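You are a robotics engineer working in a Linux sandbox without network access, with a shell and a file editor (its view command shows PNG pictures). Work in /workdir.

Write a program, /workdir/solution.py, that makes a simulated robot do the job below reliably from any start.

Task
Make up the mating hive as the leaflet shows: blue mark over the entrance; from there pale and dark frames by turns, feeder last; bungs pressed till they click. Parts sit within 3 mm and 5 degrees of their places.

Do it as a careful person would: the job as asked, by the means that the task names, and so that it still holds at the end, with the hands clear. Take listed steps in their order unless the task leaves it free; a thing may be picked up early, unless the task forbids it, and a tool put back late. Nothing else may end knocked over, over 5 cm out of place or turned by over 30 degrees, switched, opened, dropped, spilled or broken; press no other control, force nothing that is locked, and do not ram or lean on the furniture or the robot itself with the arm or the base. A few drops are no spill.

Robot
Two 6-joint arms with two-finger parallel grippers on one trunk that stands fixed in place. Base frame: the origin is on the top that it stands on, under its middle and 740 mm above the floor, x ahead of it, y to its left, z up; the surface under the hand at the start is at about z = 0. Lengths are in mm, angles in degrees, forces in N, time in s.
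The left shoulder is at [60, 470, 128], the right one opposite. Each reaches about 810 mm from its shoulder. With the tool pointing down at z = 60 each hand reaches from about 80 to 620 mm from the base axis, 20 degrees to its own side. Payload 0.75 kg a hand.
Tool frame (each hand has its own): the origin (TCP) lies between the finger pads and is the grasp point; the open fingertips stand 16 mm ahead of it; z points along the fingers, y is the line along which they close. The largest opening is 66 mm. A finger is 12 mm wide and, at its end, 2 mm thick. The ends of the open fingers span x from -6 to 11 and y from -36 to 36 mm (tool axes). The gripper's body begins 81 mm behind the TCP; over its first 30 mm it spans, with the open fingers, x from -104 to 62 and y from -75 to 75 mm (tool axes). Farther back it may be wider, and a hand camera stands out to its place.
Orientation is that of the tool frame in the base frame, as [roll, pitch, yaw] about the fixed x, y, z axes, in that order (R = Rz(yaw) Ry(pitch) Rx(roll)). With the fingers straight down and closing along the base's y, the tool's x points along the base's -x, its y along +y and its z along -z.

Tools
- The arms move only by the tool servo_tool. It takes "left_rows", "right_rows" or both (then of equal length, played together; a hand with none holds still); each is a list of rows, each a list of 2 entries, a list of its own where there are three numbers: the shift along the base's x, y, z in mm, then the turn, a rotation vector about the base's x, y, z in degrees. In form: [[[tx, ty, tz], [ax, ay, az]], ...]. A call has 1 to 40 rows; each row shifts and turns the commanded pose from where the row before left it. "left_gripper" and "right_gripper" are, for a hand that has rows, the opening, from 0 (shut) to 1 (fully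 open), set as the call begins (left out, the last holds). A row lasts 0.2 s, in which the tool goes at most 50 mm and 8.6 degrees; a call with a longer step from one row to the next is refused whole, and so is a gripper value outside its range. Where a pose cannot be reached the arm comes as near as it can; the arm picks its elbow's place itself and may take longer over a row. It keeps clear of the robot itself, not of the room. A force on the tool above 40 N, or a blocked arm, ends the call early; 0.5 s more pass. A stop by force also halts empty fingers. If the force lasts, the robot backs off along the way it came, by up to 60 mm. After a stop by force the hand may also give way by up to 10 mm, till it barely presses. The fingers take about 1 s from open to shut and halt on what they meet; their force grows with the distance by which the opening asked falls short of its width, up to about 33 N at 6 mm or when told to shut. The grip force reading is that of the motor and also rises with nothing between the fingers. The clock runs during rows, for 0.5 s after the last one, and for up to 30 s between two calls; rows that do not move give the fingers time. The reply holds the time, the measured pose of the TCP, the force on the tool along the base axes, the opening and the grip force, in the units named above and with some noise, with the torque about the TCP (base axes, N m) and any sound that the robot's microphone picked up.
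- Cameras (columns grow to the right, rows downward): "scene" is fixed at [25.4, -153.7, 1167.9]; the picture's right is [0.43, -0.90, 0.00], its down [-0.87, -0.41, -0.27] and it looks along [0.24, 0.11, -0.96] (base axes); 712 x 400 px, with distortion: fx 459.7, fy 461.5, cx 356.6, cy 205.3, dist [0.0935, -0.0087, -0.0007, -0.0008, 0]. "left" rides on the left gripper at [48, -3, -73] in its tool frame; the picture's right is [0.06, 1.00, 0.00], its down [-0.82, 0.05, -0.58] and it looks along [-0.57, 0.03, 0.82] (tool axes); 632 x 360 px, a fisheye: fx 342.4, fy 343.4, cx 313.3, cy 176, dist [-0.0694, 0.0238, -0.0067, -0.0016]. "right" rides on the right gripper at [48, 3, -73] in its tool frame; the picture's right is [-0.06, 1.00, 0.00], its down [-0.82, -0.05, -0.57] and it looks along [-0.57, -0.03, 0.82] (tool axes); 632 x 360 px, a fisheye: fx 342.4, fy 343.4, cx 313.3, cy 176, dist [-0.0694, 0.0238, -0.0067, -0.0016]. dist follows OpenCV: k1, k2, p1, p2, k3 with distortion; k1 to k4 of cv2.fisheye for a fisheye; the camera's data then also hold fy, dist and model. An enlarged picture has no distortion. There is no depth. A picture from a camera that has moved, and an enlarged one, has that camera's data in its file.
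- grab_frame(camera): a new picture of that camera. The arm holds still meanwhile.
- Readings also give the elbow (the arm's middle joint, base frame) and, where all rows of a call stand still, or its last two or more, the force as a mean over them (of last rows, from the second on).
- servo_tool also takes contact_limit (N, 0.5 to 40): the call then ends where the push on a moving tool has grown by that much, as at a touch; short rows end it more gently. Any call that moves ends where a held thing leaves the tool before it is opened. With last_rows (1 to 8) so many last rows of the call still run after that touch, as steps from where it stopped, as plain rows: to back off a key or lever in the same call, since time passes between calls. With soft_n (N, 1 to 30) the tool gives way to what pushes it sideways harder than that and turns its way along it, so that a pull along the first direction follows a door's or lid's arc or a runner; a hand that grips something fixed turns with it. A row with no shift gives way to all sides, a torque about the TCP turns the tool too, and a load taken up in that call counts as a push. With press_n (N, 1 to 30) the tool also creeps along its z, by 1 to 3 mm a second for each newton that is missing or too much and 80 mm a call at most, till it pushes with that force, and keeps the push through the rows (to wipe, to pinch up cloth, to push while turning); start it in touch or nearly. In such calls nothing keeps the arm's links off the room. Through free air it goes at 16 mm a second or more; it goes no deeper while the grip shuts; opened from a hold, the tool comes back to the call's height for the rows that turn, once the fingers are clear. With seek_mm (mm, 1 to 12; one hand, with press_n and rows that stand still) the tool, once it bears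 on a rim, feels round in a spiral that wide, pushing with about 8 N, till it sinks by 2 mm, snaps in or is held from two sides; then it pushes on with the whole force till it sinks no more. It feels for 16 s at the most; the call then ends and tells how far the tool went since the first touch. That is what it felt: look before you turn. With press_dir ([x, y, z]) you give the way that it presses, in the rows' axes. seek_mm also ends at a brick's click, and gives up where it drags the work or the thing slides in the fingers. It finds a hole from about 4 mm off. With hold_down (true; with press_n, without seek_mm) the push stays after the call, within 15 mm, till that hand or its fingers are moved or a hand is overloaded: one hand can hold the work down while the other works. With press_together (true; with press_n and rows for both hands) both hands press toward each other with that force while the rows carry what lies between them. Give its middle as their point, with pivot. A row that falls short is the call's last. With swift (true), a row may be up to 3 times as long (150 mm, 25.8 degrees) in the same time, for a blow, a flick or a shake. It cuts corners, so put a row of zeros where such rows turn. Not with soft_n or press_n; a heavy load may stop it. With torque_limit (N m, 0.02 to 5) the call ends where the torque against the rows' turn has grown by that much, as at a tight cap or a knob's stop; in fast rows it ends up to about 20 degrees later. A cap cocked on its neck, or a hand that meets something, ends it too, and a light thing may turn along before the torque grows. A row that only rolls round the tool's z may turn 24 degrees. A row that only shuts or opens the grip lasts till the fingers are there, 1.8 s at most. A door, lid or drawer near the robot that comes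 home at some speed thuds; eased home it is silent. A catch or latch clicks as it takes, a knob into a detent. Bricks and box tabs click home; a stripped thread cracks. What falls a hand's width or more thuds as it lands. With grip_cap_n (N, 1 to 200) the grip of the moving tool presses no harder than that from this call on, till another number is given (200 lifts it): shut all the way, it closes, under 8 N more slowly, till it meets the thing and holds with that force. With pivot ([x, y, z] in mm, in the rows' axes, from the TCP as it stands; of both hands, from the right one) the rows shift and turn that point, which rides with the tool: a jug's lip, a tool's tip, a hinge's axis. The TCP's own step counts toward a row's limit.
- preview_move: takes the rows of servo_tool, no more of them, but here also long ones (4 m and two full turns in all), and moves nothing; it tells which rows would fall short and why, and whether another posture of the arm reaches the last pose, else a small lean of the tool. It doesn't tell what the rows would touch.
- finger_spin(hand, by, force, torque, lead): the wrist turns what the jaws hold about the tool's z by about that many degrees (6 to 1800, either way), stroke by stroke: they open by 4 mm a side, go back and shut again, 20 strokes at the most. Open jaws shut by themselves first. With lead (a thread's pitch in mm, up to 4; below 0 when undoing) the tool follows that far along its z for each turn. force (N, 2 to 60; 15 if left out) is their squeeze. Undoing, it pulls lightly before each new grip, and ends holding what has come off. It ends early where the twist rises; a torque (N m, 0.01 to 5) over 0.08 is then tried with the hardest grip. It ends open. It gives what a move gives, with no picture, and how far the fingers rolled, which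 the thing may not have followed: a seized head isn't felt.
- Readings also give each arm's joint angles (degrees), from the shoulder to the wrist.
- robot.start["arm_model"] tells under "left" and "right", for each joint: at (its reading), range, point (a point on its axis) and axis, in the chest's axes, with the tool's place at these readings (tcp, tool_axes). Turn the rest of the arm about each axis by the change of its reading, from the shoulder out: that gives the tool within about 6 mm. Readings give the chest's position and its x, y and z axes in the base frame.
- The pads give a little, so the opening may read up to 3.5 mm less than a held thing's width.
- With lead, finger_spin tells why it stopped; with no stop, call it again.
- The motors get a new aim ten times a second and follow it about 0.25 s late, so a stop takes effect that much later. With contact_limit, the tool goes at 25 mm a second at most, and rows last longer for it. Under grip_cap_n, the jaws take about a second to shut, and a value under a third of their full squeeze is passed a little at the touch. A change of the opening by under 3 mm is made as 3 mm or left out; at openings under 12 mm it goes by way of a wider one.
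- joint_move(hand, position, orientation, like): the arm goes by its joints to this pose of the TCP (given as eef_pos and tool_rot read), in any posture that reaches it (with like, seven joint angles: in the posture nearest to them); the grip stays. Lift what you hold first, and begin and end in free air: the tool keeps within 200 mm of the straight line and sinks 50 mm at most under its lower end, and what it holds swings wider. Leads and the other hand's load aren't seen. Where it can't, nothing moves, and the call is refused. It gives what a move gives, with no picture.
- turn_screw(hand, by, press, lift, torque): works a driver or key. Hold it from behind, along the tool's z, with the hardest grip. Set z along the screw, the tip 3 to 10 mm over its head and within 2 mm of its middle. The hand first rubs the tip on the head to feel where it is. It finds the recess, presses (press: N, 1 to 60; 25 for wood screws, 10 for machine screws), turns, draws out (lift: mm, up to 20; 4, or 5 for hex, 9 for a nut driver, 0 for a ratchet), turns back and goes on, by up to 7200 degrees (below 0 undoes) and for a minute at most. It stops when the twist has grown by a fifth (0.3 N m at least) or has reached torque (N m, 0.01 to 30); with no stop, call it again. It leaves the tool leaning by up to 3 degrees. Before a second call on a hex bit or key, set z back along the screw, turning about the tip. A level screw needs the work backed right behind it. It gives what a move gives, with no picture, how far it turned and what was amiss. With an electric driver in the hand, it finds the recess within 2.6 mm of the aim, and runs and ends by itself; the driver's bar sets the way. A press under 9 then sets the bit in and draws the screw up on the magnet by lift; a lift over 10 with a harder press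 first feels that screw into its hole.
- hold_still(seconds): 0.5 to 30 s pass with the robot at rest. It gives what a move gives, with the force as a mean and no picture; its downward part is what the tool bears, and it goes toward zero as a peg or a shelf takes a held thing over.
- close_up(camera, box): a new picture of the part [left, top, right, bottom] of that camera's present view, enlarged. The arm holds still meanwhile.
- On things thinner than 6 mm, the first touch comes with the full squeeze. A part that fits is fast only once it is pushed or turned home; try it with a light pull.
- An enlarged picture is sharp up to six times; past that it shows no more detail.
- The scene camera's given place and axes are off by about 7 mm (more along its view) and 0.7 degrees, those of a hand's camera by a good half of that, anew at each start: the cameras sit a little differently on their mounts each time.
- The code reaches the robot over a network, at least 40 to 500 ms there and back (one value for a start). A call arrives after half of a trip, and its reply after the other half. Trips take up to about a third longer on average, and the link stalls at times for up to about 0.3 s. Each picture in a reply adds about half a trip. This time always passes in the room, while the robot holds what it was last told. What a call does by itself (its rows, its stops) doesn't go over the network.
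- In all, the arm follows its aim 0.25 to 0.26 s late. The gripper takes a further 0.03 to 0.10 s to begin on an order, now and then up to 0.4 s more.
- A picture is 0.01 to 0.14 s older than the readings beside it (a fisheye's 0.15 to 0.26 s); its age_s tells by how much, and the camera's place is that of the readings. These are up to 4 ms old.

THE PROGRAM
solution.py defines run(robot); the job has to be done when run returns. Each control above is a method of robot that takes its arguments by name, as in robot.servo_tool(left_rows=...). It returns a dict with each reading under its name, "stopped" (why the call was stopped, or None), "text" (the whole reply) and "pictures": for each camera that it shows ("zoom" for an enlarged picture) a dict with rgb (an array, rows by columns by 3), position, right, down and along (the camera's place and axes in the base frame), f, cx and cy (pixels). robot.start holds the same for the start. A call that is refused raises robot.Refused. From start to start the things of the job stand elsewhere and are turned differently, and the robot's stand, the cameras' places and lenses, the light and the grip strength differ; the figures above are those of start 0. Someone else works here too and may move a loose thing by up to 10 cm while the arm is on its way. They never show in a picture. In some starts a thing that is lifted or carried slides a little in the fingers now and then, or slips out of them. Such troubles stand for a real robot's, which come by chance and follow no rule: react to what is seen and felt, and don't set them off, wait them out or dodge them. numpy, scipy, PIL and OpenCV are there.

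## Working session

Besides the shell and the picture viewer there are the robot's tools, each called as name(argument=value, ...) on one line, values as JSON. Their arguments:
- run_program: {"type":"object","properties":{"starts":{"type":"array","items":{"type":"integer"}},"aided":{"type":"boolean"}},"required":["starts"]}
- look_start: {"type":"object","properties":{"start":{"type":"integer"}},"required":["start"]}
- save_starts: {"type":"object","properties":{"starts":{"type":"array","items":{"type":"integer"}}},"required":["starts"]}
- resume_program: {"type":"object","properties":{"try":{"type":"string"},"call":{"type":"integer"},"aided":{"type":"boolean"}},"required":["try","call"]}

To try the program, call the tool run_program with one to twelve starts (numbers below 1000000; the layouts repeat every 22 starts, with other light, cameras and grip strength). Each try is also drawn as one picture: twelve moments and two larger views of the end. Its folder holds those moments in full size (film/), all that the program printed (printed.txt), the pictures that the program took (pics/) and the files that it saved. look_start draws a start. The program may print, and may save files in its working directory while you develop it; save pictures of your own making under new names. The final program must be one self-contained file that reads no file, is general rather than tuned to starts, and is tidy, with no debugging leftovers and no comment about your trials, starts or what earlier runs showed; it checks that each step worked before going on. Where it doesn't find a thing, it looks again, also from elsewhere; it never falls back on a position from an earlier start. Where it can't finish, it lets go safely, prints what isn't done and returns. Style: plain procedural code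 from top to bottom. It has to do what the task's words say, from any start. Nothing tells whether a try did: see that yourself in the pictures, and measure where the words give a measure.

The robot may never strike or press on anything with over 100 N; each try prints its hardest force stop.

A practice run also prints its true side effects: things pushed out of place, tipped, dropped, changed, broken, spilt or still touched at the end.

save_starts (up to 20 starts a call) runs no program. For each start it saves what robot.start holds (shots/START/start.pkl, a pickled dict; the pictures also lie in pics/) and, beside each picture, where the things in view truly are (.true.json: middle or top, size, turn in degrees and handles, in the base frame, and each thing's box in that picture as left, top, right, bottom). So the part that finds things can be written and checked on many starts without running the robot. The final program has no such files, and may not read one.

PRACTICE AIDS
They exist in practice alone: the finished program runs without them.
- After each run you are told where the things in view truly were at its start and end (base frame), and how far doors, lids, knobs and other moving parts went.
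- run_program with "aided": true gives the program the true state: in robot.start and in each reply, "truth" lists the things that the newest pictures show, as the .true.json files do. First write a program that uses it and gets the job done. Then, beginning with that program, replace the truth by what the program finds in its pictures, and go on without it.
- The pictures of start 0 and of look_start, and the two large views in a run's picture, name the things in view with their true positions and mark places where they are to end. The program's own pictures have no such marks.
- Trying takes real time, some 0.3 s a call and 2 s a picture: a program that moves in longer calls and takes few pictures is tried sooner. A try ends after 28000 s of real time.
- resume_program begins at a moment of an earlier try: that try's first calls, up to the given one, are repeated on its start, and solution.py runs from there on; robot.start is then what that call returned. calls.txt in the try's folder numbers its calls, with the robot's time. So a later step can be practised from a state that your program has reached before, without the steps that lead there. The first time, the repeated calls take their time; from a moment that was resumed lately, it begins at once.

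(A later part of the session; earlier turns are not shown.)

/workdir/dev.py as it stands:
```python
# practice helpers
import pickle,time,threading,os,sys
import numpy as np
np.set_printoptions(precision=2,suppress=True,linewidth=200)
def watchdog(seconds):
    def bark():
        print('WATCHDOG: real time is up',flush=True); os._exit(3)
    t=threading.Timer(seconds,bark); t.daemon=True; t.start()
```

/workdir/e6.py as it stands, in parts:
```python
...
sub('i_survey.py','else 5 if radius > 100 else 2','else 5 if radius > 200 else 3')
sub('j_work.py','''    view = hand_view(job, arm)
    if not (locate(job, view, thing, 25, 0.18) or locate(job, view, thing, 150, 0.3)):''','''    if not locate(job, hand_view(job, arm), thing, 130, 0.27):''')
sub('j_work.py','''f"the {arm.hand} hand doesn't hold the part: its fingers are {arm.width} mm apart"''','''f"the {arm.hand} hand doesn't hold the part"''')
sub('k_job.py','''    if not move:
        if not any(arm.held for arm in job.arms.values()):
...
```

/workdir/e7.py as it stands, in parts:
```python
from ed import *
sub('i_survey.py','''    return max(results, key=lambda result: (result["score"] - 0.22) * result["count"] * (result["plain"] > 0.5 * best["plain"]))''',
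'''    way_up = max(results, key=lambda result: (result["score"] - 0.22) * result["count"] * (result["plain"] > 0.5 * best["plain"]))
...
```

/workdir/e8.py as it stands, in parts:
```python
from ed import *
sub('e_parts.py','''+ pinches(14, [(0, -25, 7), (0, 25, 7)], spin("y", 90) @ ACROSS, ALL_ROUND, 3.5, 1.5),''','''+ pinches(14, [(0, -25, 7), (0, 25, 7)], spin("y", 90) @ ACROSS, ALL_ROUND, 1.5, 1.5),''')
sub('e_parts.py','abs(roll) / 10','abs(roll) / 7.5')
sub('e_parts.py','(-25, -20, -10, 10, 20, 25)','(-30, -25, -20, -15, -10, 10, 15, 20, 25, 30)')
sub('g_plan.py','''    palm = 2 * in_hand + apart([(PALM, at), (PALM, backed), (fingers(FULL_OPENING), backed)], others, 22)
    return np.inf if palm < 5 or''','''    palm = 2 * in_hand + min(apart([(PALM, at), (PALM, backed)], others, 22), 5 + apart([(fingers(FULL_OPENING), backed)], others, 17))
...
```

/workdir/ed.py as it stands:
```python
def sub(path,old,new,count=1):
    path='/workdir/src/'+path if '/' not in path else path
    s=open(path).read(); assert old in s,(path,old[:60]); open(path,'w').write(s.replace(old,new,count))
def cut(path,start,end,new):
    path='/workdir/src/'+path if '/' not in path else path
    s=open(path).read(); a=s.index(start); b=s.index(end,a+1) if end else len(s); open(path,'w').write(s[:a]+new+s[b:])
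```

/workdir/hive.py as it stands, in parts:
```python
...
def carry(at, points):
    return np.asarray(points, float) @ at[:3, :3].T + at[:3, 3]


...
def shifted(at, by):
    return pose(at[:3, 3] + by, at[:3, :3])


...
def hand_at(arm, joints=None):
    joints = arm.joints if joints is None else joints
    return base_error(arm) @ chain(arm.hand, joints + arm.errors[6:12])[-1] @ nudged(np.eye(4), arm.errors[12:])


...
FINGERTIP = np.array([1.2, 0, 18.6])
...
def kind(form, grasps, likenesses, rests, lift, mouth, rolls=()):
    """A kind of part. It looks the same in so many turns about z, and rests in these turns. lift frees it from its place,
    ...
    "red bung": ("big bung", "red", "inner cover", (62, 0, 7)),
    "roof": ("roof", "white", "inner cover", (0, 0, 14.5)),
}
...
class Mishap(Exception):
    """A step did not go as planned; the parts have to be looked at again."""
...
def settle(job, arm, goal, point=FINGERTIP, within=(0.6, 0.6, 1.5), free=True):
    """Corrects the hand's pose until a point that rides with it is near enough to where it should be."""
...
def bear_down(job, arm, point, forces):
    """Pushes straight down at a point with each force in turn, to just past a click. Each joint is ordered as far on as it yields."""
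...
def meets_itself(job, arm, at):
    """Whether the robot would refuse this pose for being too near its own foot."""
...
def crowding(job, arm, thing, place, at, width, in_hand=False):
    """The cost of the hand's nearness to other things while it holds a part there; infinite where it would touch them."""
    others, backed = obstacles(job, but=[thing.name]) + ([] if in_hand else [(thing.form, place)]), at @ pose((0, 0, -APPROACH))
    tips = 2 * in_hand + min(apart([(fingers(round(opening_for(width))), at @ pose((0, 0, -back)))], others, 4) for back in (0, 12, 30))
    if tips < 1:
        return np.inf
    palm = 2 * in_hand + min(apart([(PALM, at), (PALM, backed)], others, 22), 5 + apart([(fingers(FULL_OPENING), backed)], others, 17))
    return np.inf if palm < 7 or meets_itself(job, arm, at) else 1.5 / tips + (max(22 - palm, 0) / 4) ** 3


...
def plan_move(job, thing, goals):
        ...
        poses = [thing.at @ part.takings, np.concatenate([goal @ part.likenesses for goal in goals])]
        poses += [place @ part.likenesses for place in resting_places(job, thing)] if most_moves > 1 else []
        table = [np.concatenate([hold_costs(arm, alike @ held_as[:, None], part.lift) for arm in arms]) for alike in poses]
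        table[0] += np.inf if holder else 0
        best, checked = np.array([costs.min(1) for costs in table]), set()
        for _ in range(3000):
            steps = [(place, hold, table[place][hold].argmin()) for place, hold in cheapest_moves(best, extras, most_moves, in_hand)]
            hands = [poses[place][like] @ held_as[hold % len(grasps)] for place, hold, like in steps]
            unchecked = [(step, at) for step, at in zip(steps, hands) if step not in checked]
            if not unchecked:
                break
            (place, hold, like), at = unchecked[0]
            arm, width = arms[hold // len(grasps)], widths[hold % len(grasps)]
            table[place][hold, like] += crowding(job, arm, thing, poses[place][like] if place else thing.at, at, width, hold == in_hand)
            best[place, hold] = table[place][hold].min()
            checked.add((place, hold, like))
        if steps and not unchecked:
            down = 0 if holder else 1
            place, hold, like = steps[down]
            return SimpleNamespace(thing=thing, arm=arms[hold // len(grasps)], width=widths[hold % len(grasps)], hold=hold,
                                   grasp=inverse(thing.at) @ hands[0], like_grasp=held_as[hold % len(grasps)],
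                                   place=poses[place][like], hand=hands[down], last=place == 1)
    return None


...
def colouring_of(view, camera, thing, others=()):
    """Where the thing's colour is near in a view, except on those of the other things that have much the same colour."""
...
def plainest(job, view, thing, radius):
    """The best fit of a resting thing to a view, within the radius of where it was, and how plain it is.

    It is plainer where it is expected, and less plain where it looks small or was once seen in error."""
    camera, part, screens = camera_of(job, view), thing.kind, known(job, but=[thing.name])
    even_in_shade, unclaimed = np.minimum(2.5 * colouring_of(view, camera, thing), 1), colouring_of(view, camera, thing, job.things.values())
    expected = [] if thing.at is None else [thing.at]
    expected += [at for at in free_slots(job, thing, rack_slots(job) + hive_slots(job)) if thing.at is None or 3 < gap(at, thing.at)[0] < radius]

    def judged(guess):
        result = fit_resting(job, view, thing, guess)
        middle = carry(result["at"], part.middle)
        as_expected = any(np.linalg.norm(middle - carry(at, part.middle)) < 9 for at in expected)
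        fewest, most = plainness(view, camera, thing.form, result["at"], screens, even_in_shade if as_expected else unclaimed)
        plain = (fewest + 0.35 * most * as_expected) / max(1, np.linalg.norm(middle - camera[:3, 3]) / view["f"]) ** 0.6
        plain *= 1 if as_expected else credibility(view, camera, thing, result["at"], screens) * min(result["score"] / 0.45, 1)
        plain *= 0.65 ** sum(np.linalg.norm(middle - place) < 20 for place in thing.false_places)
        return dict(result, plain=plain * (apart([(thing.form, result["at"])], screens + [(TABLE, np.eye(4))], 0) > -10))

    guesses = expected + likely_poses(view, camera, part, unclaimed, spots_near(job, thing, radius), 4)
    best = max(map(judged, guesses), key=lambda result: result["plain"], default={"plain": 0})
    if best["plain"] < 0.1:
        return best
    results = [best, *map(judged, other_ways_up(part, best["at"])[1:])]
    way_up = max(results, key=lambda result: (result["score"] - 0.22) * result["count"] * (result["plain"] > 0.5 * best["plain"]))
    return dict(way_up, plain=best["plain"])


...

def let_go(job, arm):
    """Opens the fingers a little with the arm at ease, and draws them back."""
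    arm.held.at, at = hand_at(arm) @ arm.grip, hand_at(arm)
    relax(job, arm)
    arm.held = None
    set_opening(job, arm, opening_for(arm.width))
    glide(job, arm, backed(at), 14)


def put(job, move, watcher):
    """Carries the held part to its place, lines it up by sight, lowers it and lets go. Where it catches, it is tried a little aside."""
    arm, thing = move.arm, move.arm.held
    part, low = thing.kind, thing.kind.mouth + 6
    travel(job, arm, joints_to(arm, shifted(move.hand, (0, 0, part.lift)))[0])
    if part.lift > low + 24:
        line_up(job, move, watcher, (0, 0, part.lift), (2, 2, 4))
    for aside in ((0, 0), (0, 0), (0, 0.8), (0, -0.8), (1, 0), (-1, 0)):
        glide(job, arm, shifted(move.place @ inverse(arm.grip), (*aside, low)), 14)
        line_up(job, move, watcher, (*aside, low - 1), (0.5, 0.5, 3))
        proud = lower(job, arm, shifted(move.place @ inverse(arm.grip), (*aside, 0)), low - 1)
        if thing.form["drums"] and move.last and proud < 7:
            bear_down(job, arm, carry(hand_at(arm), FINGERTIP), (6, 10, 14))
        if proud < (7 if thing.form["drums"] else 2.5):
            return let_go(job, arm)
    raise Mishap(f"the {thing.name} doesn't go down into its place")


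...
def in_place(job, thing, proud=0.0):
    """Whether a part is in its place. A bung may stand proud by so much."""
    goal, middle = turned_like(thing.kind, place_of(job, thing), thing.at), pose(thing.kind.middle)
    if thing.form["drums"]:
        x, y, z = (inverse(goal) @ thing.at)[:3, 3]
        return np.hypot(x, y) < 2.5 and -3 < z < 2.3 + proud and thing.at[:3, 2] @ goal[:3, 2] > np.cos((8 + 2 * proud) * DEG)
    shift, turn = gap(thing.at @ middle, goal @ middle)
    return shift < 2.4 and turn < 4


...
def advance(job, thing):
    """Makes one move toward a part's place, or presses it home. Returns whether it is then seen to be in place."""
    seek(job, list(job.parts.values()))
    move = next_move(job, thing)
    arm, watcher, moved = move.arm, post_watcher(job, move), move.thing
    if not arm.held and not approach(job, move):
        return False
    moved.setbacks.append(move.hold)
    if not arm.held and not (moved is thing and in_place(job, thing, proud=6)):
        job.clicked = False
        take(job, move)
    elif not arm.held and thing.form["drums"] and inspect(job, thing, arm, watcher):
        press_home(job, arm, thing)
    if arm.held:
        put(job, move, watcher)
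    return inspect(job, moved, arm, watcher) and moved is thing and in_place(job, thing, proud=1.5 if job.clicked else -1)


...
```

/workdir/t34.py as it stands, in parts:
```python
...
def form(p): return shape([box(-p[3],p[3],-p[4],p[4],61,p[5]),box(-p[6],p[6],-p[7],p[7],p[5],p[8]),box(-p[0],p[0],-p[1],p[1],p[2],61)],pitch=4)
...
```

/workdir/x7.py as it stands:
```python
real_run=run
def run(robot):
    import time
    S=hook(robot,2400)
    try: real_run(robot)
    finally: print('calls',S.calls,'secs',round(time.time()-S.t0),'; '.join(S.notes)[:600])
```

```bash
cd /workdir && cut -c1-190 runs/025_start12/log.txt | sed -n 1,100p
```

```text
[  16 c15] board True [372.  -56.6] -0.4
[  16 c15]   look2 s:1185/0.51
[  16 c15] rack dpdfpdp
[  22 c15]   locate3 s inner cover inf True plain 0.58 394/0.81 mid[356.  350.7  23.5] up[-0.05  0.    1.  ] yaw84 
[  23 c15]   locate4 s roof inf True plain 0.46 197/0.68 mid[ 399.4 -453.8   23.8] up[-0.   -0.01  1.  ] yaw83 
[  24 c15]   locate5 s body inf False plain 0.05 435/0.18 mid[496.4 -89.3  62. ] up[0.1  0.02 0.99] yaw148 
[  27 c15]   locate6 s entrance block inf False plain 0.29 169/0.75 mid[188.9 151.8  10.4] up[ 1.  0. -0.] yaw-101 
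[  28 c15]   locate7 s yellow bung inf False plain 0.17 70/0.71 mid[117.3 253.6   7. ] up[-0. -0.  1.] yaw-90 
[  29 c15]   locate8 s red bung inf True plain 0.32 69/0.67 mid[ 74.7 307.4  10.2] up[-0.  0.  1.] yaw-0 
[  40 c17]   look9 l:743/0.66 d9.2/1.5 | floor 502/0.65 at[370.7 -57.2   9.1] d[-0.5 -0.6  0.1][-0.1 -0.   0.3]
[  44 c19]   look10 l:634/0.56 d5.5/0.2 | floor 421/0.49 at[371.  -57.3   9.2] d[ 0.3 -0.1  0.1][-0.1  0.  -0.3]
[  49 c21]   look11 l:531/0.67 d5.1/0.4 | floor 379/0.68 at[370.7 -56.6   9.3] d[-0.3  0.6  0.1][ 0.  -0.  -0.1]
[  54 c23]   look12 l:726/0.69 d0.9/0.1 | floor 507/0.68 at[370.7 -56.7   9.4] d[ 0.  -0.   0.1][ 0.  -0.   0.1]
[  57 c25]   look13 l:652/0.52 d1.1/0.1 | floor 412/0.45 at[370.8 -57.5   9.4] d[ 0.1 -0.9 -0. ][ 0.1 -0.  -0.1]
[  65 c28]   look14 r:762/0.64 d5.7/3.8 | floor 522/0.66 at[371.3 -55.8   9.4] d[0.5 1.7 0. ][ 0. -0. -0.]
[  70 c30]   look15 r:581/0.65 d6.8/1.1 | floor 437/0.62 at[371.4 -56.2   9.5] d[ 0.1 -0.4  0.1][-0. -0.  0.]
[  76 c33]   look16 r:699/0.65 d1.8/0.2 | floor 443/0.62 at[371.2 -56.1   9.6] d[-0.3  0.1  0.1][ 0. -0. -0.]
[  80 c35]   look17 r:513/0.61 d1.0/0.4 | floor 312/0.59 at[371.2 -55.7   9.6] d[0.1 0.5 0. ][ 0.   0.  -0.1]
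[  86 c38]   look18 r:454/0.65 d1.1/0.1 | floor 331/0.63 at[371.1 -56.3   9.7] d[-0.2 -0.7  0.1][ 0.  -0.   0.1]
[  98 c50]   look19 s:994/0.63
[ 101 c50]   locate20 s entrance block inf False plain 0.29 169/0.73 mid[188.9 151.6  10.4] up[ 1.  0. -0.] yaw-103 
[ 103 c50]   locate21 s body inf False plain 0.07 512/0.17 mid[477.7 -80.1  84.8] up[0.08 0.22 0.97] yaw149 
[ 103 c50]   locate22 s yellow bung inf False plain 0.18 70/0.69 mid[115.2 255.2   9.8] up[-0.  0.  1.] yaw0 
[ 109 c52]   look23 l:405/0.55 d4.4/0.5
[ 111 c52]   locate24 l entrance block inf False plain 0.26 167/0.38 mid[520.9 330.5  15.9] up[-0.  0.  1.] yaw180 
[ 112 c52]   locate25 l body inf False plain 0.09 360/0.57 mid[403.7 116.8  58.5] up[0. 0. 1.] yaw-0 
[ 113 c52]   locate26 l yellow bung inf False plain 0.07 91/0.30 mid[461.9 558.2  11.9] up[-1.   0.1  0. ] yaw-171 
[ 117 c54]   look27 l:653/0.64 d1.2/0.1
[ 119 c54]   locate28 l entrance block inf False plain 0.23 140/0.49 mid[519.3 330.7  16.9] up[-0.13  0.06  0.99] yaw179 
[ 121 c54]   locate29 l body inf True plain 0.34 451/0.62 mid[403.2 118.7  59.8] up[0. 0. 1.] yaw-0 
[ 121 c54]   locate30 l yellow bung inf False plain 0.03 52/0.26 mid[303.8   4.5  47.5] up[-1.  -0.1  0. ] yaw-72 
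[ 126 c56]   look31 l:633/0.69 d0.6/0.2
[ 128 c56]   locate32 l entrance block inf False plain 0.13 137/0.50 mid[520.  328.5  17.6] up[-0.41 -0.06 -0.91] yaw178 
[ 130 c56]   locate33 l body inf True plain 0.47 585/0.57 mid[402.4 118.4  60.6] up[ 0. -0.  1.] yaw179 d[-0.8 -0.3  0.8] mark
[ 131 c56]   locate34 l yellow bung inf False plain 0.05 70/0.28 mid[462.3   1.   47.8] up[-1.  -0.1  0. ] yaw-51 
[ 135 c58]   look35 l:740/0.68 d1.0/0.1
[ 138 c58]   locate36 l entrance block inf False plain 0.05 134/0.40 mid[515.3 234.1  16.1] up[0.06 0.17 0.98] yaw168 
[ 139 c58]   locate37 l yellow bung inf False plain 0.01 68/0.33 mid[292.3 -90.5  32.9] up[-0. -0.  1.] yaw-0 
[ 145 c61]   look38 r:383/0.69 d1.4/0.2
[ 147 c61]   locate39 r entrance block inf False plain 0.15 123/0.35 mid[ 515.3 -445.3   14.9] up[ 0. -0.  1.] yaw-1 
[ 147 c61]   locate40 r yellow bung inf False plain 0.04 66/0.27 mid[ 457.8 -116.4   45.9] up[ 0. -0.  1.] yaw0 
[ 150 c63]   look41 r:634/0.68 d0.4/0.1
[ 153 c63]   locate42 r entrance block inf False plain 0.24 178/0.64 mid[191.9 145.7   8.6] up[ 1. -0. -0.] yaw153 
[ 154 c63]   locate43 r yellow bung inf False plain 0.05 33/0.38 mid[317.1 425.7  36.3] up[-1.   0.1  0. ] yaw150 
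[ 158 c65]   look44 r:775/0.66 d1.0/0.3
[ 160 c65]   locate45 r entrance block inf False plain 0.19 116/0.66 mid[192.6 145.2   9.3] up[1. 0. 0.] yaw-68 
[ 161 c65]   locate46 r yellow bung inf True plain 0.45 38/0.82 mid[114.3 259.5  10.1] up[0.01 0.16 0.99] yaw0 
[ 165 c67]   look47 r:747/0.66 d0.5/0.1
[ 168 c67]   locate48 r entrance block inf False plain 0.25 172/0.63 mid[192.  146.1   8.5] up[ 1. -0. -0.] yaw-179 
[ 177 c77]   look49 s:909/0.68
[ 180 c77]   locate50 s entrance block inf False plain 0.29 169/0.74 mid[188.8 151.7  10.5] up[ 1.  0. -0.] yaw-105 
[ 191 c88]   look51 s:926/0.67
[ 194 c88]   locate52 s entrance block inf True plain 0.29 169/0.74 mid[188.8 151.6  10.5] up[ 1.  0. -0.] yaw-101 
[ 194 c88] CHECKPOINT entrance block call 88
[ 220 c249] PLAN53 entrance block right  w 14 tip [ -1. -24.   7.] roll -0 lean 30>60@30 camtop REST [  87.3 -208.4   52. ]
[ 227 c252]   look54 r:83/0.61 d0.6/0.0
[ 228 c252]   locate55 r entrance block 130 True plain 0.90 117/0.79 mid[192.5 147.9   7.8] up[ 1. -0.  0.] yaw89 d[ 3.6 -3.8 -2.7] 
[ 234 c257]    width 13.3 of 14
[ 256 c264]   look56 r:227/0.64 d1.4/0.4 l:0/0.00 d0.0/0.0 | entrance block 86/0.65 at[  87.6 -207.6   74.4] d[ 1.2 -0.4 -0.7][ 1.  -1.3  0.3]
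[ 268 c274]    lower 0.3,-0.2,21.7 0.3,0.5,15.9 -0.8,0.4,11.4 0.2,0.2,5.5 -0.9,1.3,2.2 -0.7,1.8,2.2 [ 0.4 -0.2  0.5] F [-0.2, -3.8, 11.4] w 13.3
[ 273 c279]   look57 r:256/0.68 d0.3/0.1 l:0/0.00 d0.0/0.0 | entrance block 146/0.67 at[  84.5 -206.8   54.9] d[-2.  -0.2  0.7][ 0.2 -0.1 -0.4]
[ 357 c946] PLAN58 entrance block right  w 12 tip [0. 3. 5.] roll 1 lean 50>40@30 camunder REST [ 151.4 -134.9    0. ]
[ 372 c952]   look59 r:163/0.68 d1.1/0.2
[ 373 c952]   locate60 r entrance block 130 True plain 0.61 130/0.86 mid[  90.8 -211.7   52.8] up[-0.  1.  0.] yaw30 d[ 2.7  1.2 -2.1] 
[ 379 c959]    width 10.8 of 12
[ 391 c962]    STOPPED stopped in row 9 (right hand): the held thing left the tool; the commanded pose is now the measured one | t: 364.8 left_eef_pos: [230.8, 11.6, 128.0] left_tool_rot: [1
[ 391 c962] MISHAP the right arm was stopped @ ['advance', 'put', 'travel', 'drive', 'send']
[ 408 c977]   look61 s:927/0.67
[ 411 c977]   locate62 s entrance block inf False plain 0.22 182/0.59 mid[ 120.9 -140.2    7.5] up[1. 0. 0.] yaw117 d[-20.1  -1.6 -56.2] 
[ 416 c979]   look63 l:511/0.72 d0.5/0.1
[ 419 c979]   locate64 l entrance block inf True plain 0.36 179/0.64 mid[ 122.  -140.9    7.5] up[ 1. -0. -0.] yaw-78 d[-19.   -2.3 -56.2] 
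[ 461 c1309] PLAN65 entrance block right  w 14 tip [-1. 24.  7.] roll -0 lean 40>50@120 camunder REST [  96.8 -211.    52. ]
[ 469 c1313]   look66 r:33/0.71 d0.0/0.0
[ 469 c1313]   locate67 r entrance block 130 True plain 0.74 70/0.75 mid[ 120.9 -141.3    9.3] up[ 1.  0. -0.] yaw31 d[-1.1 -0.4  1.8] 
[ 474 c1318]    width 13.3 of 14
[ 489 c1324]   look68 r:220/0.63 d1.3/0.3 l:215/0.78 d0.6/0.1 | entrance block 223/0.74 at[  96.9 -211.4   72. ] d[-0.6  0.6 -1.7][-0.2  0.2 -1. ]
[ 496 c1330]    lower 0.2,-0,20.7 0.3,-0.2,15.8 0.5,0,9.8 -0.4,0.1,4.2 0.3,1.7,2.2 0.3,2.1,2.2 [ 0.4  0.3 -0.2] F [-1.5, -3.1, 11.1] w 13.3
[ 502 c1335]   look69 r:287/0.60 d0.5/0.2 l:223/0.75 d0.1/0.0 | entrance block 244/0.73 at[  96.8 -210.    53.4] d[-0.3 -1.1 -0.8][-0.1 -0.2 -0.4]
[ 588 c2079] PLAN70 entrance block right  w 12 tip [-1.  3.  7.] roll 0 lean 50>40@-30 camtop REST [  90.7 -213.5    0. ]
[ 597 c2083]   look71 r:612/0.62 d1.2/0.2
[ 598 c2083]   locate72 r entrance block 130 True plain 0.50 116/0.63 mid[  89.9 -213.3   52.2] up[ 0. -1. -0.] yaw119 d[-0.8  0.2 -1.1] 
[ 603 c2088]    width 10.6 of 12
[ 618 c2094]   look73 r:80/0.83 d1.1/0.1 l:133/0.78 d0.3/0.0 | entrance block 143/0.80 at[  90.  -214.4   22.9] d[-0.4  0.2  1.5][ 1.1  0.1 -0.3]
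[ 625 c2100]    lower -0.1,-0.4,20.8 1.2,1.2,15.8 0.3,-0,10.7 -0.3,0.2,5.5 -0.8,0,2.2 -0.8,0,2.2 [ 0.3 -0.1  0.2] F [-1.9, -5.2, 11.3] w 10.6
[ 631 c2105]   look74 r:114/0.88 d0.2/0.0 l:195/0.81 d0.2/0.0 | entrance block 237/0.84 at[  89.4 -213.4    1.2] d[-0.5 -0.  -0.9][-0.7  0.8 -0.1]
[ 632 c2113] PLAN75 entrance block right  w 12 tip [-0. -0.  3.] roll 1 lean 1>0@39 camunder goal [290.5 -55.8  21.5]
[ 637 c2116]   look76 r:14/0.81 d0.0/0.0
[ 637 c2116]   locate77 r entrance block 130 True plain 0.93 68/0.93 mid[  89.6 -213.4    9.3] up[-0.  0.  1.] yaw60 d[ 0. -0.  1.] 
[ 657 c2130]   look78 r:98/0.72 d0.2/0.0 l:513/0.67 d1.1/0.1 | entrance block 142/0.70 at[289.6 -55.   43. ] d[-0.2  0.  -0.8][ 0.2  0.2 -0.1]
[ 667 c2136]    lower -0.4,-0.1,19.8 -0.1,0.4,17.5 0.3,0.3,11.3 0.1,-0.2,7.4 0.7,0.8,0.7 0.7,0.8,0.6 [ 0.1 -0.  -0.2] F [-1.6, -4.0, 5.3] w 10.8
[ 673 c2141]   look79 r:210/0.69 d1.0/0.0 l:674/0.65 d0.6/0.1 | entrance block 201/0.82 at[290.8 -55.5  21.4] d[-0.4 -0.6 -0.8][ 0.1 -0.2  0. ]
[ 673 c2141]   look80 r:210/0.69 d0.1/0.0 l:678/0.65 d0.1/0.0 | entrance block 205/0.82 at[290.7 -55.6  21.5] d[ 0.2  0.2 -0. ][ 0.  -0.  -0.1]
[ 673 c2141] DONE entrance block 5 [ 0.2  0.2 -0. ] [ 0.  -0.  -0.1]
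[ 673 c2141] CHECKPOINT body call 2141
[ 673 c2141] PLAN81 body left  w 5 tip [ 3. 62. 81.] roll -0 lean 15>15@-0 camtop goal [387.  -56.5  36.2]
[ 679 c2144]   look82 l:197/0.75 d1.4/0.3
[ 680 c2144]   locate83 l body 130 True plain 0.62 352/0.50 mid[402.7 118.5  59.1] up[-0.  0.  1.] yaw-1 d[ 0.3  0.1 -1.5] mark
[ 684 c2148]    width 4.6 of 5
[ 696 c2154]   look84 l:195/0.58 d1.3/0.3 r:873/0.64 d1.1/0.1 | body 702/0.62 at[386.7 -54.4  47.9] d[0.7 0.9 1.6][ 0.7 -0.6 -0.1]
[ 710 c2162]    lower -0.1,-0,16.6 -0.6,-0.1,9.3 -0.2,-0.4,6.3 0.2,-0.2,1.5 0.1,-0.2,1.5 [-0.  -0.2 -0.2] F [1.2, -3.0, 6.9] w 4.6
```

```bash
cd /workdir && cp -r src src_ctx6 && cat > e9.py <<'EOF'
from ed import *
sub('e_parts.py','"roof": ("roof", "white", "inner cover", (0, 0, 14.5)),','"roof": ("roof", "white", "body", (0, 0, 108.2)),')
sub('i_survey.py','np.minimum(2.5 * colouring_of(view, camera, thing), 1)','np.minimum(0.25 + 2.5 * colouring_of(view, camera, thing), 1)')
sub('g_plan.py','    return np.inf if palm < 7 or meets_itself(job, arm, at) else','    return np.inf if palm < 7 else')
cut('g_plan.py','            unchecked = [(step, at) for step, at','        if steps and not unchecked','''            unchecked = [(check, step, at) for check in ("room", "robot") for step, at in zip(steps, hands) if (check, step) not in checked]
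            if not unchecked:
                break
            check, (place, hold, like), at = unchecked[0]
            arm, width = arms[hold // len(grasps)], widths[hold % len(grasps)]
            if check == "room":
                table[place][hold, like] += crowding(job, arm, thing, poses[place][like] if place else thing.at, at, width, hold == in_hand)
            elif meets_itself(job, arm, at):
                table[place][hold, like] = np.inf
            best[place, hold] = table[place][hold].min()
            checked.add((check, (place, hold, like)))
''')
cut('j_work.py','        if thing.form["drums"] and move.last and proud < 7:','    raise Mishap(f"the {thing.name} doesn','''        if proud < (2.5 if move.last and not thing.form["drums"] else 7):
            if move.last:
                seat(job, arm, move.place)
            return let_go(job, arm)
''')
sub('j_work.py','def let_go(job, arm):','''def seat(job, arm, place):
    """Sticks a held bung into its hole; any other part, which may have some play, is slid to the middle of its place."""
    if arm.held.form["drums"]:
        bear_down(job, arm, carry(hand_at(arm), FINGERTIP), (6, 10, 14))
    else:
        middle = carry(arm.grip, arm.held.kind.middle)
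        miss = carry(hand_at(arm), middle) - carry(place, arm.held.kind.middle)
        settle(job, arm, shifted(hand_at(arm), -miss * (1, 1, 0)), middle, (0.9, 0.9, 3), free=False)


def let_go(job, arm):''')
sub('k_job.py','''    """Whether a part is in its place. A bung may stand proud by so much."""''','''    """Whether a part is in its place; the first tries are judged the most strictly. A bung may stand proud by so much."""''')
sub('k_job.py','return shift < 2.4 and turn < 4','return shift < min(1.3 + 0.3 * len(thing.setbacks), 2.4) and turn < 3')
cut('k_job.py','    moved.setbacks.append(move.hold)','        job.clicked = False\n        take','''    there = moved is thing and in_place(job, thing, proud=6)
    moved.setbacks.append(move.hold)
    if not arm.held and not there:
''')
EOF
cat ed.py; PYTHONPATH=/workdir python3 e9.py && python3 build.py devhook.py x7.py && python3 undef.py hive.py | grep -v "unused local"; diff -r src_ctx6 src
```

```text
def sub(path,old,new,count=1):
    path='/workdir/src/'+path if '/' not in path else path
    s=open(path).read(); assert old in s,(path,old[:60]); open(path,'w').write(s.replace(old,new,count))
def cut(path,start,end,new):
    path='/workdir/src/'+path if '/' not in path else path
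    s=open(path).read(); a=s.index(start); b=s.index(end,a+1) if end else len(s); open(path,'w').write(s[:a]+new+s[b:])
unused globals ['run']
diff -r src_ctx6/e_parts.py src/e_parts.py
103c103
<     "roof": ("roof", "white", "inner cover", (0, 0, 14.5)),
---
>     "roof": ("roof", "white", "body", (0, 0, 108.2)),
diff -r src_ctx6/g_plan.py src/g_plan.py
168c168
<     return np.inf if palm < 7 or meets_itself(job, arm, at) else 1.5 / tips + (max(22 - palm, 0) / 4) ** 3
---
>     return np.inf if palm < 7 else 1.5 / tips + (max(22 - palm, 0) / 4) ** 3
191c191
<             unchecked = [(step, at) for step, at in zip(steps, hands) if step not in checked]
---
>             unchecked = [(check, step, at) for check in ("room", "robot") for step, at in zip(steps, hands) if (check, step) not in checked]
194c194
<             (place, hold, like), at = unchecked[0]
---
>             check, (place, hold, like), at = unchecked[0]
196c196,199
<             table[place][hold, like] += crowding(job, arm, thing, poses[place][like] if place else thing.at, at, width, hold == in_hand)
---
>             if check == "room":
>                 table[place][hold, like] += crowding(job, arm, thing, poses[place][like] if place else thing.at, at, width, hold == in_hand)
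>             elif meets_itself(job, arm, at):
>                 table[place][hold, like] = np.inf
198c201
<             checked.add((place, hold, like))
---
>             checked.add((check, (place, hold, like)))
diff -r src_ctx6/i_survey.py src/i_survey.py
172c172
<     even_in_shade, unclaimed = np.minimum(2.5 * colouring_of(view, camera, thing), 1), colouring_of(view, camera, thing, job.things.values())
---
>     even_in_shade, unclaimed = np.minimum(0.25 + 2.5 * colouring_of(view, camera, thing), 1), colouring_of(view, camera, thing, job.things.values())
diff -r src_ctx6/j_work.py src/j_work.py
99a100,109
> def seat(job, arm, place):
>     """Sticks a held bung into its hole; any other part, which may have some play, is slid to the middle of its place."""
>     if arm.held.form["drums"]:
>         bear_down(job, arm, carry(hand_at(arm), FINGERTIP), (6, 10, 14))
>     else:
>         middle = carry(arm.grip, arm.held.kind.middle)
>         miss = carry(hand_at(arm), middle) - carry(place, arm.held.kind.middle)
>         settle(job, arm, shifted(hand_at(arm), -miss * (1, 1, 0)), middle, (0.9, 0.9, 3), free=False)
> 
> 
120,122c130,132
<         if thing.form["drums"] and move.last and proud < 7:
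<             bear_down(job, arm, carry(hand_at(arm), FINGERTIP), (6, 10, 14))
<         if proud < (7 if thing.form["drums"] else 2.5):
---
>         if proud < (2.5 if move.last and not thing.form["drums"] else 7):
>             if move.last:
>                 seat(job, arm, move.place)
diff -r src_ctx6/k_job.py src/k_job.py
44c44
<     """Whether a part is in its place. A bung may stand proud by so much."""
---
>     """Whether a part is in its place; the first tries are judged the most strictly. A bung may stand proud by so much."""
50c50
<     return shift < 2.4 and turn < 4
---
>     return shift < min(1.3 + 0.3 * len(thing.setbacks), 2.4) and turn < 3
88a89
>     there = moved is thing and in_place(job, thing, proud=6)
90c91
<     if not arm.held and not (moved is thing and in_place(job, thing, proud=6)):
---
>     if not arm.held and not there:
```

```bash
cd /workdir
time timeout 300 python3 t16.py 3 12 2>&1 | cut -c1-160 | tail -40
```

```text
start 3
   block left w 12 tip [1. 1. 5.] lean 14@5 roll 10 camtop -> lean 10@-90 roll 0 camtop spare 50.0 palm 18 23  0.4
   body left w 5 tip [  0. -62.  81.] lean 0@0 roll 0 camtop -> lean 0@0 roll 0 camtop spare 152.0 palm 40 40 ([275.0, 270.0, 9.0], [0.0, 0.0, 1.0], 150) 0.8
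   body left w 5 tip [ 3. 62. 81.] lean 15@150 roll 0 camtop -> lean 15@-0 roll 0 camtop spare 27.0 palm 40 40  0.0
   feeder right w 31.6 tip [ 3. -0. 75.] lean 35@-0 roll 0 camtop -> lean 35@-0 roll 0 camtop spare 31.0 palm 26 23  0.0
   dark frame 1 right w 31.6 tip [-1.  0. 74.] lean 10@180 roll 0 camtop -> lean 10@-0 roll 0 camtop spare 34.0 palm 38 40  0.1
   dark frame 2 right w 31.6 tip [-2.  0. 74.] lean 20@180 roll 0 camtop -> lean 20@-0 roll 0 camtop spare 32.0 palm 34 40  0.0
   dark frame 3 right w 31.6 tip [ 3. -0. 75.] lean 30@-0 roll 0 camtop -> lean 30@-0 roll 0 camtop spare 32.0 palm 34 28  0.0
   pale frame 1 right w 31.6 tip [-0.  0. 74.] lean 0@0 roll 0 camtop -> lean 0@0 roll 0 camtop spare 26.0 palm 40 40  0.1
   pale frame 2 right w 31.6 tip [-1.  0. 74.] lean 15@180 roll 0 camtop -> lean 15@-0 roll 0 camtop spare 33.0 palm 34 40  0.1
   pale frame 3 right w 31.6 tip [ 2. -0. 74.] lean 25@-0 roll 0 camtop -> lean 25@-0 roll 0 camtop spare 32.0 palm 34 40  0.0
   cover left w 8 tip [ 3. 61. 19.] lean 25@-52 roll 0 camtop -> lean 25@-0 roll 0 camtop spare 36.0 palm 40 40  0.0
   small bung left w 24 tip [-2.  1. 12.] lean 30@112 roll 0 camtop -> lean 30@-90 roll 0 camtop spare 50.0 palm 40 40  0.1
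   big bung left w 32 tip [ 1. -2. 12.] lean 30@-171 roll 0 camunder -> lean 30@-60 roll 0 camunder spare 10.0 palm 40 20  0.3
   roof right w 19 tip [ 3. -0. 29.] lean 20@95 roll 0 camtop -> lean 20@-0 roll 0 camtop spare 37.0 palm 40 40  0.1
start 12
   block left w 14 tip [ 1. 24.  7.] lean 30@-87 roll 0 camunder -> lean 60@-120 roll -0 camtop spare 65.0 palm 24 23 ([101.0, -214.0, 52.0], [-1.0, 1.0, 0.0], 
   block right w 12 tip [1. 3. 7.] lean 50@-15 roll -0 camtop -> lean 40@30 roll 0 camunder spare 82.0 palm 40 24 ([155.0, -130.0, 0.0], [0.0, 0.0, 1.0], -60) 4
   block right w 12 tip [-0.  0.  4.] lean 0@0 roll 0 camtop -> lean 0@0 roll 0 camtop spare 100.0 palm 20 34  0.0
   body left w 5 tip [ 3. 62. 81.] lean 15@-0 roll 0 camtop -> lean 15@-0 roll 0 camtop spare 27.0 palm 40 40  0.0
   feeder right w 31.6 tip [ 3. -0. 75.] lean 35@-0 roll 0 camtop -> lean 35@-0 roll 0 camtop spare 31.0 palm 26 23  0.0
   dark frame 1 right w 31.6 tip [-1.  0. 74.] lean 10@180 roll 0 camtop -> lean 10@-0 roll 0 camtop spare 34.0 palm 38 40  0.1
   dark frame 2 right w 31.6 tip [-2.  0. 74.] lean 20@180 roll 0 camtop -> lean 20@-0 roll 0 camtop spare 32.0 palm 34 40  0.0
   dark frame 3 right w 31.6 tip [ 3. -0. 75.] lean 30@-0 roll 0 camtop -> lean 30@-0 roll 0 camtop spare 32.0 palm 34 28  0.0
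   pale frame 1 right w 31.6 tip [-0.  0. 74.] lean 0@0 roll 0 camtop -> lean 0@0 roll 0 camtop spare 26.0 palm 40 40  0.1
   pale frame 2 right w 31.6 tip [-1.  0. 74.] lean 15@180 roll 0 camtop -> lean 15@-0 roll 0 camtop spare 33.0 palm 34 40  0.1
   pale frame 3 right w 31.6 tip [ 2. -0. 74.] lean 25@-0 roll 0 camtop -> lean 25@-0 roll 0 camtop spare 32.0 palm 34 40  0.0
   cover left w 8 tip [ 3. 61. 19.] lean 25@85 roll 0 camtop -> lean 25@-0 roll 0 camtop spare 36.0 palm 40 40  0.0
   small bung left w 24 tip [ 2. -1. 12.] lean 30@155 roll 0 camtop -> lean 30@-90 roll 0 camtop spare 50.0 palm 40 40  0.1
   big bung left w 32 tip [ 2. -1. 12.] lean 30@28 roll 0 camunder -> lean 30@-60 roll 0 camunder spare 10.0 palm 21 20  0.2
   roof right w 19 tip [-3.  0. 29.] lean 20@-97 roll 0 camtop -> lean 20@-0 roll 0 camtop spare 37.0 palm 40 40  0.1
real	0m13.185s
user	0m13.012s
sys	0m0.108s
```

run_program(starts=[25])

```text
start 25: the program ran to its end; ended at 971 s after 523 calls; force stops 0; side effects: none; picture: runs/027_start25/film.png
truly, at the start (base frame, mm): entrance block middle [272.0, 176.0, 16.0], turned -130.0 degrees; hive body middle [440.0, 123.0, 59.0], turned 98.0 degrees; pale wax frame middle [417.0, -225.0, 56.0], turned -90.0 degrees; dark comb frame middle [249.0, -225.0, 56.0], turned -90.0 degrees; pale wax frame middle [291.0, -225.0, 56.0], turned -90.0 degrees; dark comb frame middle [333.0, -225.0, 56.0], turned -90.0 degrees; pale wax frame middle [501.0, -225.0, 56.0], turned -90.0 degrees; dark comb frame middle [459.0, -225.0, 56.0], turned -90.0 degrees; frame feeder middle [375.0, -225.0, 56.0], turned -90.0 degrees; hive inner cover middle [435.0, 363.0, 26.0], turned -142.0 degrees; hive roof middle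 [446.0, -441.0, 32.0], turned 5.0 degrees; feed bung middle [77.0, 241.0, 11.0], turned 159.0 degrees; queen cell bung middle [139.0, 320.0, 11.0], turned -128.0 degrees; hive floor middle [374.0, -50.0, 28.0], turned -90.0 degrees; hive work board middle [375.0, -50.0, 40.0], turned -90.0 degrees; hive leaflet middle [673.0, -57.0, 133.0], turned -89.0 degrees
truly, at the end (base frame, mm): entrance block middle [293.0, -51.0, 28.0], turned 90.0 degrees; hive body middle [389.0, -51.0, 86.0], turned -90.0 degrees; hive inner cover middle [389.0, -51.0, 147.0], turned -90.0 degrees; hive roof middle [389.0, -52.0, 167.0], turned -91.0 degrees; feed bung middle [451.0, -52.0, 147.0], turned 92.0 degrees; queen cell bung middle [349.0, -51.0, 147.0], turned 73.0 degrees
calls 523 secs 987 body x2; dark frame 2: the right arm was stopped; dark frame 2 x2; yellow bung x2
```

```bash
cd /workdir && grep -E "PLAN|DONE|MISHAP|STOP|SOUND|lower|push|unsettled|OFF|locate" runs/027_start25/log.txt | cut -c1-200
```

```text
[  21 c15]   locate3 s roof inf True plain 0.57 250/0.83 mid[ 419.6 -439.8   32.4] up[-0. -0.  1.] yaw95 
[  23 c15]   locate4 s inner cover inf True plain 0.54 461/0.75 mid[413.5 365.1  25.5] up[ 0.06 -0.05  1.  ] yaw-52 
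[  24 c15]   locate5 s body inf True plain 0.50 640/0.65 mid[416.1 125.   59.2] up[ 0. -0.  1.] yaw7 mark
[  27 c15]   locate6 s entrance block inf True plain 0.58 121/0.88 mid[249.3 178.3  15.6] up[-0.13  0.    0.99] yaw139 
[  28 c15]   locate7 s yellow bung inf True plain 0.59 51/0.81 mid[116.8 324.4   5.4] up[-0.  0.  1.] yaw-82 
[  29 c15]   locate8 s red bung inf True plain 0.57 50/0.67 mid[ 53.8 244.9   7.3] up[ 0. -0.  1.] yaw7 
[  97 c40] PLAN19 entrance block left  w 12 tip [ 0. 25.  3.] roll -8 lean 8>0@-25 camunder goal [268.2 -46.8  21.4]
[ 105 c44]   locate21 l entrance block 130 True plain 0.89 153/0.84 mid[250.2 178.8  16.4] up[-0.08  0.    1.  ] yaw140 d[0.9 0.5 0.7] 
[ 142 c62]    lower 0.2,0.5,18.1 -0.6,-0.1,15.1 -1.2,1,6.9 0.1,-0.7,4.1 -0.2,-0.2,0.4 -0.2,-0.3,0.4 [-0.1 -0.   0. ] F [0.8, -0.7, 10.5] w 11.2
[ 148 c67] DONE entrance block 1 [-0.3 -0.5 -0. ] [ 0.  -0.   0.1]
[ 149 c67] PLAN25 body left  w 5 tip [  1. -62.  81.] roll -0 lean 5>5@120 camtop REST [291.6 232.4   9. ]
[ 160 c72]   locate27 l body 130 True plain 0.60 283/0.52 mid[416.  124.9  59.1] up[-0.  0.  1.] yaw-173 d[-0.1 -0.2 -0.2] mark
[ 186 c89]    unsettled [-0.6  1.1 -0.2] 0.4
[ 191 c93]    lower -0.6,1.1,15.8 0.8,-0,12.7 0.4,-0.1,6.7 0.1,0.1,1.1 -0.1,0.4,0.2 [0.  0.1 0. ] F [0.9, -1.1, -0.7] w 4.5
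[ 197 c98] PLAN30 body left  w 5 tip [ 3. 62. 81.] roll 0 lean 15>15@-1 camtop goal [364.6 -47.3  36.1]
[ 202 c101]   locate32 l body 130 True plain 0.60 299/0.58 mid[291.1 232.2  60.2] up[0. 0. 1.] yaw-60 d[-0.7 -0.7 -0.1] mark
[ 232 c117]    lower 0.3,0.4,14.8 1.1,0.8,10.6 -0.6,0.2,5.4 -0,-0.2,0.4 0,-0.2,-0.6 [ 0.1  0.1 -0.2] F [1.5, -2.5, 7.9] w 4.5
[ 239 c122] DONE body 2 [-0.1 -0.2 -0.2] [ 0.1 -0.1 -0.3]
[ 239 c122] PLAN36 feeder right  w 31.6 tip [ 3.  0. 75.] roll 0 lean 35>35@-0 camtop goal [442.5 -48.3  48.2]
[ 248 c125]   locate38 r feeder 130 True plain 0.74 134/0.72 mid[ 349.2 -223.    56. ] up[0. 0. 1.] yaw-0 d[-0.2 -0.2 -0. ] 
[ 288 c150]    lower 0.1,-0.3,31.9 -0.2,-0.1,27.9 0.4,-0.5,24.9 0.4,-0.3,21.4 0.7,0.7,15.5 -0.1,-0.4,9.7 0.4,-0.6,7.7 0.4,-0.6,7.7 [ 0.4 -0.6 -0.1] F [-0.1, 0.1, 0.1] w 31.0
[ 305 c163]    lower 0.4,0.3,32 0,-0.6,26.3 -0.1,-0.8,22.3 -0.3,0.3,18.4 0.2,0.3,12.8 0.2,-0.9,7.5 -0.5,0.1,2.3 -0.7,-0.5,-0.7 [-0.   0.1 -0.4] F [2.0, 2.2, 4.6] w 31.0
[ 312 c168] DONE feeder 1 [ 0.3  0.1 -0.2] [ 0.1 -0.2 -0.7]
[ 312 c168] PLAN44 dark frame 1 right  w 31.6 tip [-1.  0. 74.] roll 0 lean 10>10@-0 camtop goal [312.5 -47.   47.7]
[ 322 c172]   locate46 r dark frame 1 130 True plain 0.80 156/0.61 mid[ 223.1 -221.8   56.3] up[ 0. -0.  1.] yaw-0 d[-0.2  0.5  0.3] 
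[ 371 c196]    lower 0.3,0,33.4 1,-1,28.6 1.2,-0.1,25.7 -1.4,0.6,17.1 -0.4,-0.1,11.3 -0.8,0,6.1 -0.1,0.8,1.5 0.1,1,0.6 [ 0.2 -0.  -0. ] F [-0.5, -2.3, 2.7] w 31.0
[ 379 c202] DONE dark frame 1 1 [-0.4 -0.7 -0. ] [ 0.   0.2 -0.3]
[ 379 c202] PLAN51 dark frame 2 right  w 31.6 tip [-2. -0. 74.] roll 0 lean 20>20@-0 camtop goal [364.5 -47.6  47.9]
[ 388 c206]   locate53 r dark frame 2 130 True plain 0.85 100/0.64 mid[ 307.1 -222.8   56.5] up[0. 0. 1.] yaw-0 d[-0.2 -0.1  0.5] 
[ 398 c213]    STOPPED stopped in row 13 (right hand): the held thing left the tool; the commanded pose is now the measured one | t: 418.0 left_eef_pos: [414.1, 160.7, 268.1] left_tool_rot: [-178.2, 2
[ 398 c213] MISHAP the right arm was stopped @ ['advance', 'take', 'glide', 'drive', 'send']
[ 416 c227]   locate55 s dark frame 2 inf True plain 0.70 186/0.58 mid[ 307.8 -223.3   55.6] up[0. 0. 1.] yaw-0 d[  0.8  -0.6 -86.3] 
[ 416 c227] PLAN56 dark frame 2 right  w 31.6 tip [-1. -0. 74.] roll 0 lean 15>15@-0 camtop goal [364.5 -47.6  47.9]
[ 427 c230]   locate58 r dark frame 2 130 True plain 0.87 100/0.65 mid[ 307.6 -222.2   57.1] up[ 0. -0.  1.] yaw-0 d[-0.3  1.1  1.4] 
[ 469 c251]    lower -0.4,-0.3,30.9 -0.4,0.4,26.1 -0.8,0.1,19.7 -0.9,-0.2,14.8 -0.3,1.1,12.7 -0.7,0.5,4.3 0.6,-0.4,-0.7 0.7,-0.7,-0.9 [ 0.2 -0.   0. ] F [3.0, 3.2, 11.9] w 31.0
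[ 476 c256] DONE dark frame 2 2 [ 0.2 -0.4  0.1] [-0.   0.1 -0.3]
[ 476 c256] PLAN63 dark frame 3 right  w 31.6 tip [ 2. -0. 75.] roll 0 lean 30>30@-0 camtop goal [416.5 -48.1  48.1]
[ 482 c259]   locate65 r dark frame 3 130 True plain 0.69 148/0.60 mid[ 433.2 -223.5   56.7] up[ 0. -0.  1.] yaw-0 d[-0.2 -0.2  0.7] 
[ 516 c281]    lower -0.2,-0.1,31.1 0.4,-0.5,27.2 1.1,-0.3,23.1 0,1.3,20.5 -0.2,0.9,14.2 -0.6,0.3,7.6 -0.2,0.4,2.9 -0.1,-0.8,1.1 [ 0.4 -0.7 -0.2] F [2.2, 2.4, 2.9] w 31.0
[ 523 c286] DONE dark frame 3 1 [-0.2 -0.3  0.1] [ 0.  -0.1 -0.4]
[ 523 c286] PLAN70 pale frame 1 right  w 31.6 tip [-0. -0. 74.] roll 0 lean 0>0@18 camunder goal [286.5 -46.8  47.6]
[ 533 c290]   locate72 r pale frame 1 130 True plain 0.55 155/0.60 mid[ 264.7 -222.3   55.5] up[0.01 0.   1.  ] yaw-1 d[-0.7  0.2 -0.5] 
[ 566 c311]    lower -0.3,0.4,31.5 -0.7,0,27.9 -0.2,0.1,22.6 -0.3,0.2,17.3 -0.3,-0.2,12.3 1.2,-0.4,6.8 0.7,-0.8,0.8 0.5,-1,-0.1 [-0.2  0.  -0. ] F [1.3, 2.5, 7.3] w 31.0
[ 573 c317] DONE pale frame 1 1 [-0.3  0.4 -0.2] [-0.1  0.  -0.1]
[ 573 c317] PLAN77 pale frame 2 right  w 31.6 tip [-1.  0. 74.] roll 0 lean 10>10@-0 camtop goal [338.5 -47.3  47.8]
[ 580 c321]   locate79 r pale frame 2 130 True plain 0.82 154/0.64 mid[ 391.7 -223.    54.6] up[0. 0. 1.] yaw-0 d[ 0.4  0.1 -1.4] 
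[ 626 c347]    lower 0.3,0.2,32 0.7,-0.2,26.4 -0.2,-0.9,22.1 -0.2,-0.4,15.8 -0.2,0,9.8 0.1,-0.4,4.6 0.1,-0.6,0.2 -0,-0.7,-0.1 [-0.2 -0.1  0. ] F [-1.4, -0.3, 5.6] w 31.0
[ 633 c352] DONE pale frame 2 1 [-1.1 -0.2 -0.2] [-0.   0.2 -0. ]
[ 633 c352] PLAN84 pale frame 3 right  w 31.6 tip [ 2. -0. 74.] roll 0 lean 25>25@-0 camtop goal [390.5 -47.8  48. ]
[ 640 c356]   locate86 r pale frame 3 130 True plain 0.88 156/0.61 mid[ 475.8 -224.2   55.8] up[0. 0. 1.] yaw-0 d[ 0.4 -0.7 -0.2] 
[ 676 c378]    lower -0,-0.2,31.8 0.3,-0.1,27.6 0.2,-0.2,21.6 -0.4,0.7,17.6 0.7,0.2,12.6 -0.3,-0.4,5.2 -0.4,-0.3,0.4 -0.2,-0.4,-0.1 [-0.1 -0.   0.2] F [0.3, 2.5, 6.7] w 31.0
[ 683 c383] DONE pale frame 3 1 [-0.4 -0.6 -0.1] [ 0.  -0.2 -0. ]
[ 683 c383] PLAN91 inner cover left  w 8 tip [ 3. 61. 19.] roll 3 lean 28>25@-0 camtop goal [364.2 -47.6 128.9]
[ 694 c387]   locate93 l inner cover 130 True plain 0.99 143/0.80 mid[411.5 365.4  27.9] up[ 0.05 -0.07  1.  ] yaw-52 d[-2.   0.4  2.4] 
[ 735 c405]    lower -0,-0.1,15 -0.1,0.4,9.1 -1.1,-0.5,5.6 0.8,-0.4,1.6 0.9,-0.5,1.4 [-0.2 -0.3  0.1] F [2.0, -6.0, 13.8] w 7.2
[ 744 c411] DONE inner cover 1 [-0.5 -0.2  0.2] [ 0.  -0.   0.1]
[ 744 c412] PLAN97 yellow bung left  w 24 tip [-2. -1. 12.] roll 0 lean 30>30@-30 camtop goal [323.7 -47.5 135.9]
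[ 751 c416]   locate99 l yellow bung 130 True plain 1.04 47/0.81 mid[114.1 322.7   9.9] up[-0. -0.  1.] yaw-0 d[-2.7 -1.7  4.5] 
[ 799 c434]    lower -0.3,-0.2,13 0.4,-0.8,9.6 -0,0.1,6.4 0.3,-0.5,3.4 0.4,-0.5,3.4 [-0.5 -0.5  0. ] F [-0.2, -2.1, 11.3] w 22.2
[ 805 c437]     push [ 1  0 10][-0.   0.1 -0.2] [ 2 -6 14][ 0.2  0.1 -0.7] [ 2 -4 16][ 0.4  0.  -1.5]
[ 813 c442] PLAN102 yellow bung right  w 24 tip [-0. -1. 12.] roll -1 lean 9>10@59 camunder goal [323.7 -47.5 135.9]
[ 820 c445]   locate104 r yellow bung 130 True plain 0.81 58/0.64 mid[324.7 -46.3 147.6] up[-0.  0.  1.] yaw150 d[ 0.8  0.7 -1.8] 
[ 837 c456]    SOUND snap
[ 839 c457]     push [-3 -6  3][-0.3 -0.8 -1.1] [-4 -5  8][-0.3 -0.8 -1.2] [ 0 -1 15][-0.2 -0.8 -1.2] [-2 -2 16][ 0.9 -1.1 -1.2] [-2 -3 19][ 1.4 -1.5 -3.7] [ 1  1 29][ 0.5 -1.5 -4.4]
[ 846 c461] DONE yellow bung 2 [-0.  -0.2 -0.1] [0.3 0.8 0.2]
[ 847 c462] PLAN107 red bung left  w 32 tip [ 2.  1. 12.] roll 0 lean 30>30@-30 camtop goal [425.7 -48.3 136.3]
[ 855 c466]   locate109 l red bung 130 True plain 0.95 46/0.75 mid[ 52.5 242.2   7.8] up[-0. -0.  1.] yaw-0 d[-1.3 -2.7  0.5] 
[ 899 c483]    lower 0.4,-0.2,10.4 -1.7,-1,8.5 -0.6,-0.1,6.4 0.1,-0.1,3.3 -0.1,-0.3,2.4 [-0.1 -0.2 -0.1] F [1.4, -4.7, 12.1] w 30.0
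[ 906 c486]    SOUND snap
[ 906 c486]     push [ 5 -8 17][ 0.5  0.1 -0.7] [-3  7 11][ 0.2  0.4 -0.9] [ 6 -9 20][ 0.3  0.3 -3.6]
[ 913 c491] DONE red bung 1 [-0.  -0.  -0.4] [-0.  -0.1 -0.1]
[ 913 c491] PLAN112 roof right  w 19 tip [ 3. -0. 29.] roll 0 lean 20>20@-0 camtop goal [364.1 -47.7 144.1]
[ 923 c494]   locate114 r roof 130 True plain 1.15 94/0.85 mid[ 419.5 -439.1   33. ] up[-0. -0.  1.] yaw95 d[-0.1  0.7  0.6] 
[ 969 c515]    lower 0.1,-0.2,25.3 0.3,-0.5,21.9 -1.1,0.3,17 -1,0,10 0.4,-0.1,5.4 1.1,0.2,2.8 1.3,-0.2,2 [ 0.4 -0.1 -0.4] F [-0.5, -1.3, 1.8] w 19.5
[ 980 c521] DONE roof 1 [-0.5 -1.2  0.5] [-0.6  0.  -0.3]
```

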